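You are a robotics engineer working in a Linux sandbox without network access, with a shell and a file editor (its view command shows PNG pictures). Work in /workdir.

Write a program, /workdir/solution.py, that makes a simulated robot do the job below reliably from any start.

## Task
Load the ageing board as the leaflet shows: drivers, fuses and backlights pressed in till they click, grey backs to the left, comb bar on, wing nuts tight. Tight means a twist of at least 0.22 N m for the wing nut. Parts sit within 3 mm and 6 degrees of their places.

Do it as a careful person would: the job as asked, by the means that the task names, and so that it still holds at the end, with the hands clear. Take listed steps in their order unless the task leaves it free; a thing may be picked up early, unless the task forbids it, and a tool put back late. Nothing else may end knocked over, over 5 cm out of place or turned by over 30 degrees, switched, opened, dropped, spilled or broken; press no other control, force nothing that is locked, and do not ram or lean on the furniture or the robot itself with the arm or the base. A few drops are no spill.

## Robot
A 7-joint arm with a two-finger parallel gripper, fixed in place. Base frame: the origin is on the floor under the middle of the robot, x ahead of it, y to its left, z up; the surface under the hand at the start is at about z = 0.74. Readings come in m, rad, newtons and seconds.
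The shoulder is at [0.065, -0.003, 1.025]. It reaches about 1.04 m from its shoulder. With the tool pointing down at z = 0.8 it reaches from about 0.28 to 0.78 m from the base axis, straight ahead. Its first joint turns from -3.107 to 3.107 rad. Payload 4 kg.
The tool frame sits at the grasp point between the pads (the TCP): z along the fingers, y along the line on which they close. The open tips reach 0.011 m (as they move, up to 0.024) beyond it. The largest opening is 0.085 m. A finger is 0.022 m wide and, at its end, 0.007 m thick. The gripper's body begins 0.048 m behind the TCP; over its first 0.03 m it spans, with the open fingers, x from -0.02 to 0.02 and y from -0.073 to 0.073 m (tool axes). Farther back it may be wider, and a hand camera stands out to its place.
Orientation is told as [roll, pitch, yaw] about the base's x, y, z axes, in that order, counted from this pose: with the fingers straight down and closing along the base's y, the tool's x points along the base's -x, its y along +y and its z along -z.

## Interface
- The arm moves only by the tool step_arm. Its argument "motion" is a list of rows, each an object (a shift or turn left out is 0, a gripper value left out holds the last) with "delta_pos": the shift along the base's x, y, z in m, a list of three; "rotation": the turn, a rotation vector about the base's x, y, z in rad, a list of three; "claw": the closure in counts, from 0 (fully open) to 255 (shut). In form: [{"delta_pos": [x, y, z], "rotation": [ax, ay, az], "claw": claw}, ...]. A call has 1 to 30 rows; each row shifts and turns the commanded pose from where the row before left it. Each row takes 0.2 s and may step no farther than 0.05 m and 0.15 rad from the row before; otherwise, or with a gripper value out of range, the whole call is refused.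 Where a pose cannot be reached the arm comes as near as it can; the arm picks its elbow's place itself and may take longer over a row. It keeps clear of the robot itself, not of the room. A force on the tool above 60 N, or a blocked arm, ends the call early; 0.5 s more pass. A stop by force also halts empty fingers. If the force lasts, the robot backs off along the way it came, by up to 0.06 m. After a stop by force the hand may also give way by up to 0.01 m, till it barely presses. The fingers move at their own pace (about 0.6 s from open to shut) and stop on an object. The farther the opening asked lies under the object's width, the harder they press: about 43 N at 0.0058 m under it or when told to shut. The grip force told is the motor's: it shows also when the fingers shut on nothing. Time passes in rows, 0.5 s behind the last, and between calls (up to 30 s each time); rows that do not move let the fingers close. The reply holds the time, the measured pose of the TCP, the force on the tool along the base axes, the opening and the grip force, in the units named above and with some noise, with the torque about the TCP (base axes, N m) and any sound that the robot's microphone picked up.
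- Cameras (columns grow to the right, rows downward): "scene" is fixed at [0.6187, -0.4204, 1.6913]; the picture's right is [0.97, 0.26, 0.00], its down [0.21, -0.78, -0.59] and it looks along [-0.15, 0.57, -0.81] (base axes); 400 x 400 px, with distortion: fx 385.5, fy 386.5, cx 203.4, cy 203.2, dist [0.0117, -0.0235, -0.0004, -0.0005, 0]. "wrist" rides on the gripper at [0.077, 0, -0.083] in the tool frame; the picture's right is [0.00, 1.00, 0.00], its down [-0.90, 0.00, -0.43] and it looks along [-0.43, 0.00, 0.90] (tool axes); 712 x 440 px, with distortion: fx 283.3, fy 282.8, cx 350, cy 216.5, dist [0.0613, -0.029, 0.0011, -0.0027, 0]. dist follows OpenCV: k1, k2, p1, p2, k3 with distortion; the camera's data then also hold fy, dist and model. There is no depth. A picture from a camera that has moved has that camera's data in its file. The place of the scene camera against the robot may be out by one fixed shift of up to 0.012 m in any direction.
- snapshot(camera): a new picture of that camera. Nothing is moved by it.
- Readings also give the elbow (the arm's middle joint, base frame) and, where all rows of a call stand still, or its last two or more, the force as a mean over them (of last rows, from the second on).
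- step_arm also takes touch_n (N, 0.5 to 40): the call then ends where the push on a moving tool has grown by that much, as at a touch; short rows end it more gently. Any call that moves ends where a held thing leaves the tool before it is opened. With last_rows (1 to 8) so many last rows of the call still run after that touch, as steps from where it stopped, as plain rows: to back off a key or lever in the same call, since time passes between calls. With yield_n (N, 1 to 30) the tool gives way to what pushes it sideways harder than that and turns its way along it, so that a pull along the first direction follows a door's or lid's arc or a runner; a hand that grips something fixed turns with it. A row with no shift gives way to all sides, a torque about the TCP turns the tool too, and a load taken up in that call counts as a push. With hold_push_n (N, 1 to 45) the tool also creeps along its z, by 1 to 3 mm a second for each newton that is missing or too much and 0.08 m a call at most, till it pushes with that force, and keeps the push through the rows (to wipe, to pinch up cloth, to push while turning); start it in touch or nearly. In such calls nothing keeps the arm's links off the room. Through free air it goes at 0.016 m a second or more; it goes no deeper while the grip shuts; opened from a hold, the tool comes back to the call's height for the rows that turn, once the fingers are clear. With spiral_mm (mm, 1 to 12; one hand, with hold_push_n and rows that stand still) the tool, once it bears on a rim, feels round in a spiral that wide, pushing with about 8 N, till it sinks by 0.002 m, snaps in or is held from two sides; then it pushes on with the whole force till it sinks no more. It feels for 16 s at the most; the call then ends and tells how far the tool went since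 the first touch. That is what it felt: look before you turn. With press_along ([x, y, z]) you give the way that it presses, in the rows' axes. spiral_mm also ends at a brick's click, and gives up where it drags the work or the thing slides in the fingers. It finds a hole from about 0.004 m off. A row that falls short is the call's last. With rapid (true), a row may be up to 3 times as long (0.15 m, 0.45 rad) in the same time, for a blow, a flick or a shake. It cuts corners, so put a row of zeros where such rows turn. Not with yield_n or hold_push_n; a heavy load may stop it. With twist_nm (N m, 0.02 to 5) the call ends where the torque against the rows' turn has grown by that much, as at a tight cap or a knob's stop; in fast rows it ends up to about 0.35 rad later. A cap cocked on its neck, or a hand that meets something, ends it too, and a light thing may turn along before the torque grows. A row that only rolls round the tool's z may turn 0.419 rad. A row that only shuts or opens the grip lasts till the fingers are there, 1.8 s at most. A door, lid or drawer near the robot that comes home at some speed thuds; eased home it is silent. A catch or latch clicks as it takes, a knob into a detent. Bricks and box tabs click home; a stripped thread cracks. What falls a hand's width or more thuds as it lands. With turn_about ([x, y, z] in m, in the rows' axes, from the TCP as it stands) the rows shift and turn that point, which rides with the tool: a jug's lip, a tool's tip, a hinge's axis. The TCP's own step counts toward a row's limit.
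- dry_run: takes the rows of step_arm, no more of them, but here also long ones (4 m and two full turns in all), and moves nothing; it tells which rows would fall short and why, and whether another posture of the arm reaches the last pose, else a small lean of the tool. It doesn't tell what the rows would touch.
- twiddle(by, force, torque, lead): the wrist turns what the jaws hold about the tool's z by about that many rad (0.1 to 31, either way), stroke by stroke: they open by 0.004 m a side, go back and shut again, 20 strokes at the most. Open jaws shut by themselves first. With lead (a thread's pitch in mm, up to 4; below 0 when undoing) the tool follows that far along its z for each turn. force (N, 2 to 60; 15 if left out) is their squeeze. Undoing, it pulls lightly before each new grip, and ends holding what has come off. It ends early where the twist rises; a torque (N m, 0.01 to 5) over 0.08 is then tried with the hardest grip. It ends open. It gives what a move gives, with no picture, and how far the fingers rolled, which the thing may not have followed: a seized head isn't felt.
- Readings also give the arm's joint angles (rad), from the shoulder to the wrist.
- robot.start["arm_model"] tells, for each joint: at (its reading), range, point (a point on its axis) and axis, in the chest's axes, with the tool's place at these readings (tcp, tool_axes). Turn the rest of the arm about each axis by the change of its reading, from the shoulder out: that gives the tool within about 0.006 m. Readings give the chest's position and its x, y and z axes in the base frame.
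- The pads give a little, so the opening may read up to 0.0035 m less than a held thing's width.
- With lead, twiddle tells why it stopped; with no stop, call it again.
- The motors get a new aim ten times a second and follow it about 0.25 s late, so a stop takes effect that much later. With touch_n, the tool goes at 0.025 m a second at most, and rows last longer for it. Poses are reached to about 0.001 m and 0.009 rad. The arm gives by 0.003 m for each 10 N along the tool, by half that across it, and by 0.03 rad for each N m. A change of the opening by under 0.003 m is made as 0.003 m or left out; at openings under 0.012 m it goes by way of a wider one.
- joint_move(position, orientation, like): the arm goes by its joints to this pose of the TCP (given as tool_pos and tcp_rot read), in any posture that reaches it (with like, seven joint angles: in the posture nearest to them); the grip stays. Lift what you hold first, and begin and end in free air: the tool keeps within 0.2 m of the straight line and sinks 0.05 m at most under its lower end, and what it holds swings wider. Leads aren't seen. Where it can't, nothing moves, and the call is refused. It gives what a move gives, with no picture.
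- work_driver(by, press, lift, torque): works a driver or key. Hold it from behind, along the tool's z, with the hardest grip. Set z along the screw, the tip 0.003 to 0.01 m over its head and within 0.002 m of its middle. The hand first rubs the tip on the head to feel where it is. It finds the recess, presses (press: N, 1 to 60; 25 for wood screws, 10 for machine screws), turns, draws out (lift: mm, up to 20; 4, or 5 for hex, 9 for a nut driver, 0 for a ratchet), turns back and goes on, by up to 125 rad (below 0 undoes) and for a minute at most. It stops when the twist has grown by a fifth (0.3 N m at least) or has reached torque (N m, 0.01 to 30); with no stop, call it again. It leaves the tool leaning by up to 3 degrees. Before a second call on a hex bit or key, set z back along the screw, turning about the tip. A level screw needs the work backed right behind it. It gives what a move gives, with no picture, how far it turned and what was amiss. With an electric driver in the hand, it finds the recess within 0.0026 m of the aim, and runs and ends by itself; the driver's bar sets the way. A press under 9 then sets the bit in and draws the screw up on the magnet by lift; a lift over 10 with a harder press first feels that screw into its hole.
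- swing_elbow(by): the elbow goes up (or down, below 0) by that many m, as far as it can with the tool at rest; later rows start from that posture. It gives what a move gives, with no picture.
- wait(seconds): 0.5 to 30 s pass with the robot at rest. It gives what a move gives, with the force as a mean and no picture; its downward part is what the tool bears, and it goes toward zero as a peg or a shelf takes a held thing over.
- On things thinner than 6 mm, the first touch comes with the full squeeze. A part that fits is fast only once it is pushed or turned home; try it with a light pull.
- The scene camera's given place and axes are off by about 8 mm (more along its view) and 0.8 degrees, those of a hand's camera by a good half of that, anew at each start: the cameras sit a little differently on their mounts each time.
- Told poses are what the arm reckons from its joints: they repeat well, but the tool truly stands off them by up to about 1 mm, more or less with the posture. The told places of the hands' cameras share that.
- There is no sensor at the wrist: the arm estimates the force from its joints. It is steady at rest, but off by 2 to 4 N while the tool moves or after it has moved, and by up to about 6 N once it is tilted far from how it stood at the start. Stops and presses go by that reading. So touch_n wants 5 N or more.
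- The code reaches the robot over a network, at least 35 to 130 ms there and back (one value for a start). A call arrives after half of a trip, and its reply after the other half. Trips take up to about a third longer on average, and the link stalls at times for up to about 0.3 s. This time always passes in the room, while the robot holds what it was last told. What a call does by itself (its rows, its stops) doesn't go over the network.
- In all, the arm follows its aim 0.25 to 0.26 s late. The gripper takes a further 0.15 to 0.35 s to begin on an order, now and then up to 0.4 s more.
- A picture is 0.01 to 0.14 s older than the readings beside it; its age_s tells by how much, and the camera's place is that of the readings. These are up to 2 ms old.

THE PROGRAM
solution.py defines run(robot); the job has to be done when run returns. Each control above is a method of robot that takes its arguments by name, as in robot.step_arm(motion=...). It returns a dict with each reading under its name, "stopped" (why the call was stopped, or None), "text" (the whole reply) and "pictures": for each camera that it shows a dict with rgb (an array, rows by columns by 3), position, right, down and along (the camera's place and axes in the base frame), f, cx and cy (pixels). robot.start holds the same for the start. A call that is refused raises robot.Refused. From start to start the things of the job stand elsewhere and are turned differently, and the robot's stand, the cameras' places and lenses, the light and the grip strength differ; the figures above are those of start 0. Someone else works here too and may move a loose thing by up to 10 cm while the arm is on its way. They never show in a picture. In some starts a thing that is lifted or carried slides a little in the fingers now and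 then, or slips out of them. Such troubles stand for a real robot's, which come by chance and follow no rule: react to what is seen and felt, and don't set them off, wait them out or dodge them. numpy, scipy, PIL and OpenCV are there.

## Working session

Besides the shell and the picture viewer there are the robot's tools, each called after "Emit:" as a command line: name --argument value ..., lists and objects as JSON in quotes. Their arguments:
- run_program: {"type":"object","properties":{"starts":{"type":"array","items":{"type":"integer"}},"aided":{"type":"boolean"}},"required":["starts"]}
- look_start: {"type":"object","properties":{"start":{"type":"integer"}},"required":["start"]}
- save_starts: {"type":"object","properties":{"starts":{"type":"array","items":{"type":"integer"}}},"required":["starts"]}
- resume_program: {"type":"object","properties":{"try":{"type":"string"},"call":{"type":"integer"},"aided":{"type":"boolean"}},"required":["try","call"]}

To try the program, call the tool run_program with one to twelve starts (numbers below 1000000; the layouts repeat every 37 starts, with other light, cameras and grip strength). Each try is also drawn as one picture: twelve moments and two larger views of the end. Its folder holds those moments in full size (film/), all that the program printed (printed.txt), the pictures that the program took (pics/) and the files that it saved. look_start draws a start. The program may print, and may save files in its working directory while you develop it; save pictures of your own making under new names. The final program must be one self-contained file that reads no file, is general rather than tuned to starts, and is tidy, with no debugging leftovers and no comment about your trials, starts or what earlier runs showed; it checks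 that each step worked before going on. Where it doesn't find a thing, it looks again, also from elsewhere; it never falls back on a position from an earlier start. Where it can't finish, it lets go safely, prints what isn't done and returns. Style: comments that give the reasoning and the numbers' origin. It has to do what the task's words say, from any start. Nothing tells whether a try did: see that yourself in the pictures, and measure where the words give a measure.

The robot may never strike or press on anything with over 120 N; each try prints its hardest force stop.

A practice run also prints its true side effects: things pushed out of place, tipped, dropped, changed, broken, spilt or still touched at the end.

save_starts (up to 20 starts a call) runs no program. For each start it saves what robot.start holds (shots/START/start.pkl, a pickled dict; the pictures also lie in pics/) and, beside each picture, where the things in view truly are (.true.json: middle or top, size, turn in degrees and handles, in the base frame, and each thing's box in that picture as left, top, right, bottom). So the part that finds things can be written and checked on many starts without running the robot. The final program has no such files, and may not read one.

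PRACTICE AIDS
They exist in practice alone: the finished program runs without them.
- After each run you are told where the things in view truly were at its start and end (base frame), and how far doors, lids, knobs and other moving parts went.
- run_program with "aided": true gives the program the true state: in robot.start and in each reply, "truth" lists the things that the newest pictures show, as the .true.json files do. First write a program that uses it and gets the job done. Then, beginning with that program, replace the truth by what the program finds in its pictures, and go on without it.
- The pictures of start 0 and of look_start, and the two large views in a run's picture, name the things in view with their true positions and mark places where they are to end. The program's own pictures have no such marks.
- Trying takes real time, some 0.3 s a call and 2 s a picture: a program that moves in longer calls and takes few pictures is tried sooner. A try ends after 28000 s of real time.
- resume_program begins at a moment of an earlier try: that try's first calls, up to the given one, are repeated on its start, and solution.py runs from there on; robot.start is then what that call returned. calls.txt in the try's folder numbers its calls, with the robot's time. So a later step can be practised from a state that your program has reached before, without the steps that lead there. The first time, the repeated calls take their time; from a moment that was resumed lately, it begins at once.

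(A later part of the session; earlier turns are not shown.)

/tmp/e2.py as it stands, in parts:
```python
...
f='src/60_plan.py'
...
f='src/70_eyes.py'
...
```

View /workdir/v/end_scene.png

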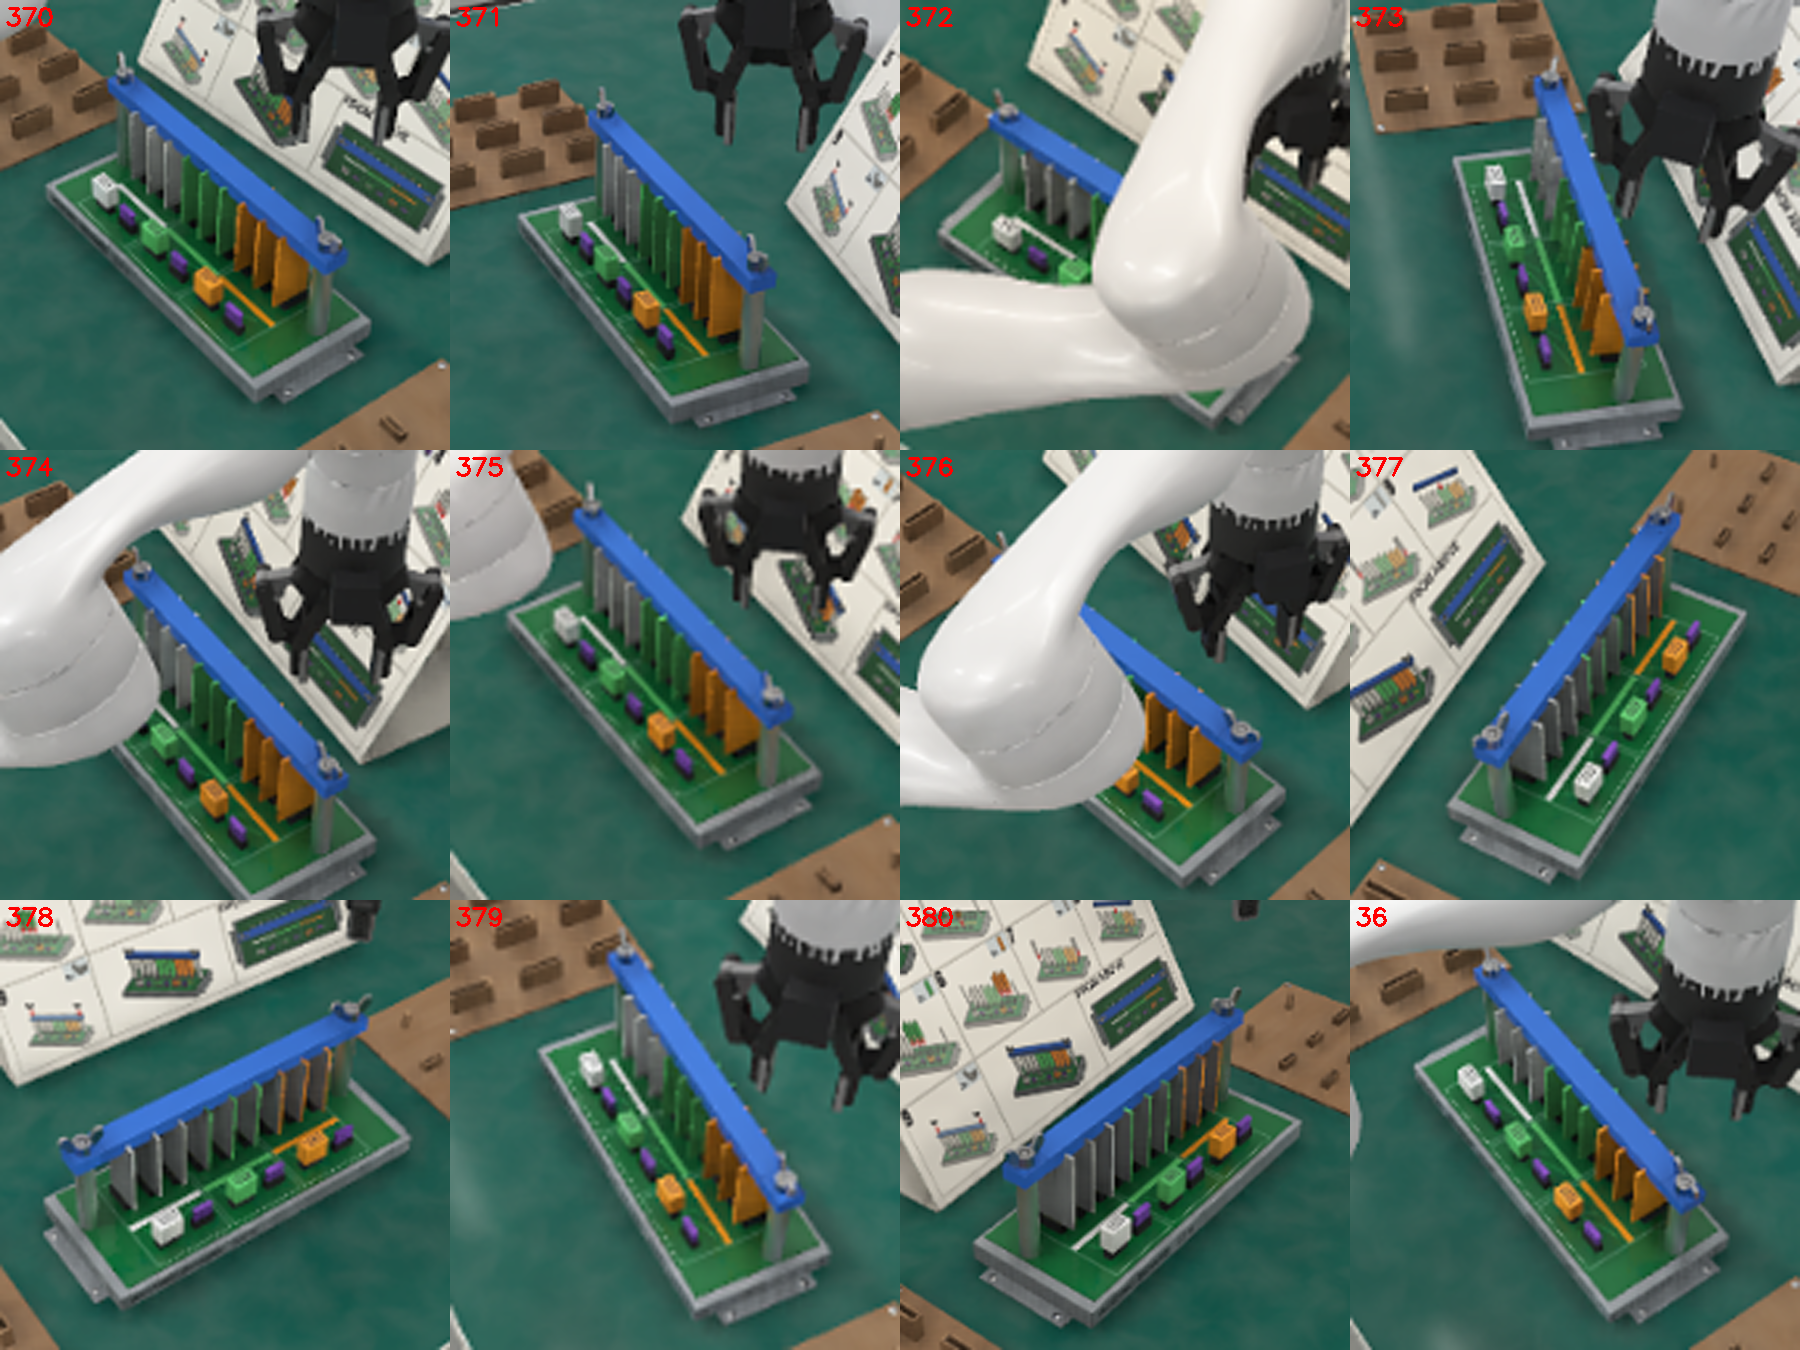

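```bash
cd /workdir && python - <<'E'
import glob,cv2,numpy as np,json
rows=[]
for s in (372,374,376):
    end=cv2.imread(f'runs/067_start{s}/film.png')[600:1000,640:1280]
    P=sorted(glob.glob(f'runs/067_start{s}/pics/*_wrist.png'),key=lambda f:int(f.split('/')[-1].split('_')[0]))
    last=cv2.resize(cv2.imread(P[-1]),(647,400))
    im=cv2.imread(sorted(glob.glob(f'runs/067_start{s}/film/*.png'))[-2])[:,120:520][110:290,110:290]
    row=np.hstack([end,last,cv2.resize(im,(400,400),interpolation=cv2.INTER_CUBIC)]); cv2.putText(row,str(s),(5,390),0,0.9,(0,0,255),2); rows.append(row)
cv2.imwrite('v/a.png',np.vstack(rows))
E
cmp solution.py runs/067_start36/solution.py && echo same
```

```text
same
```

View /workdir/v/a.png

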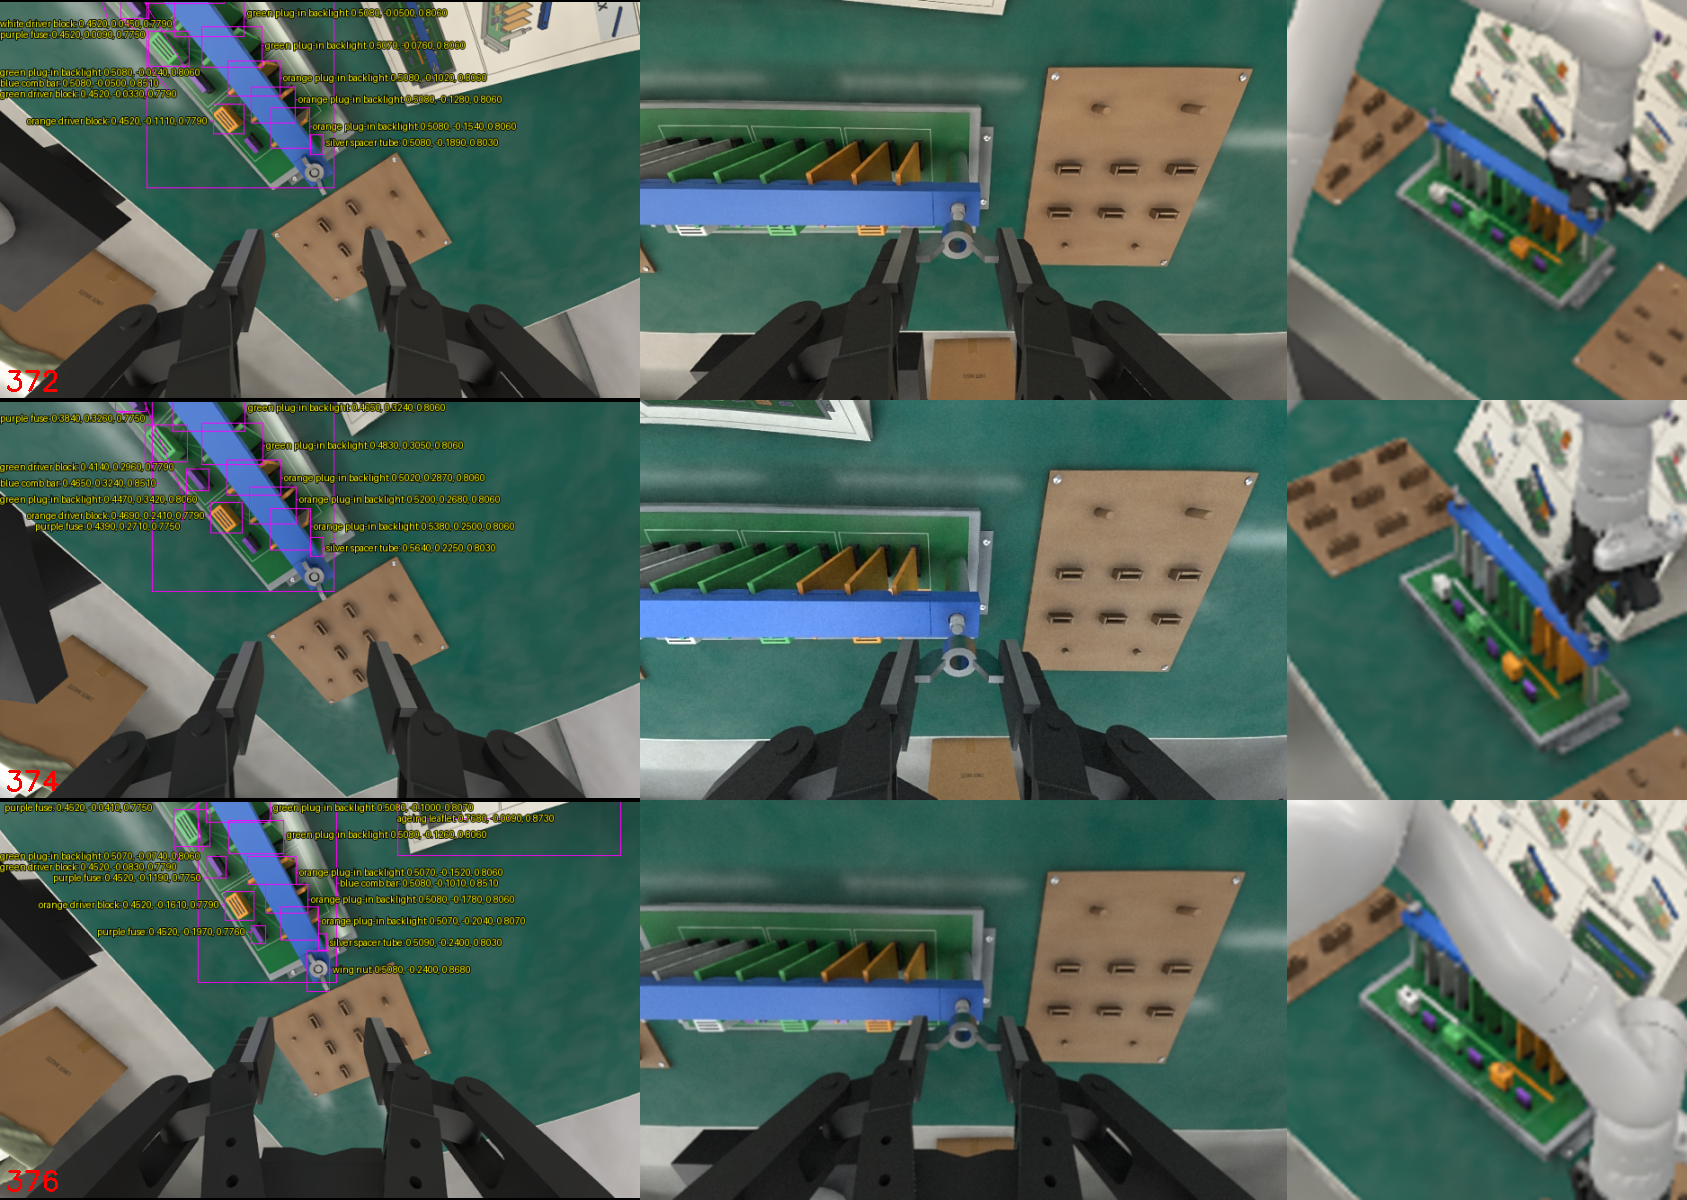

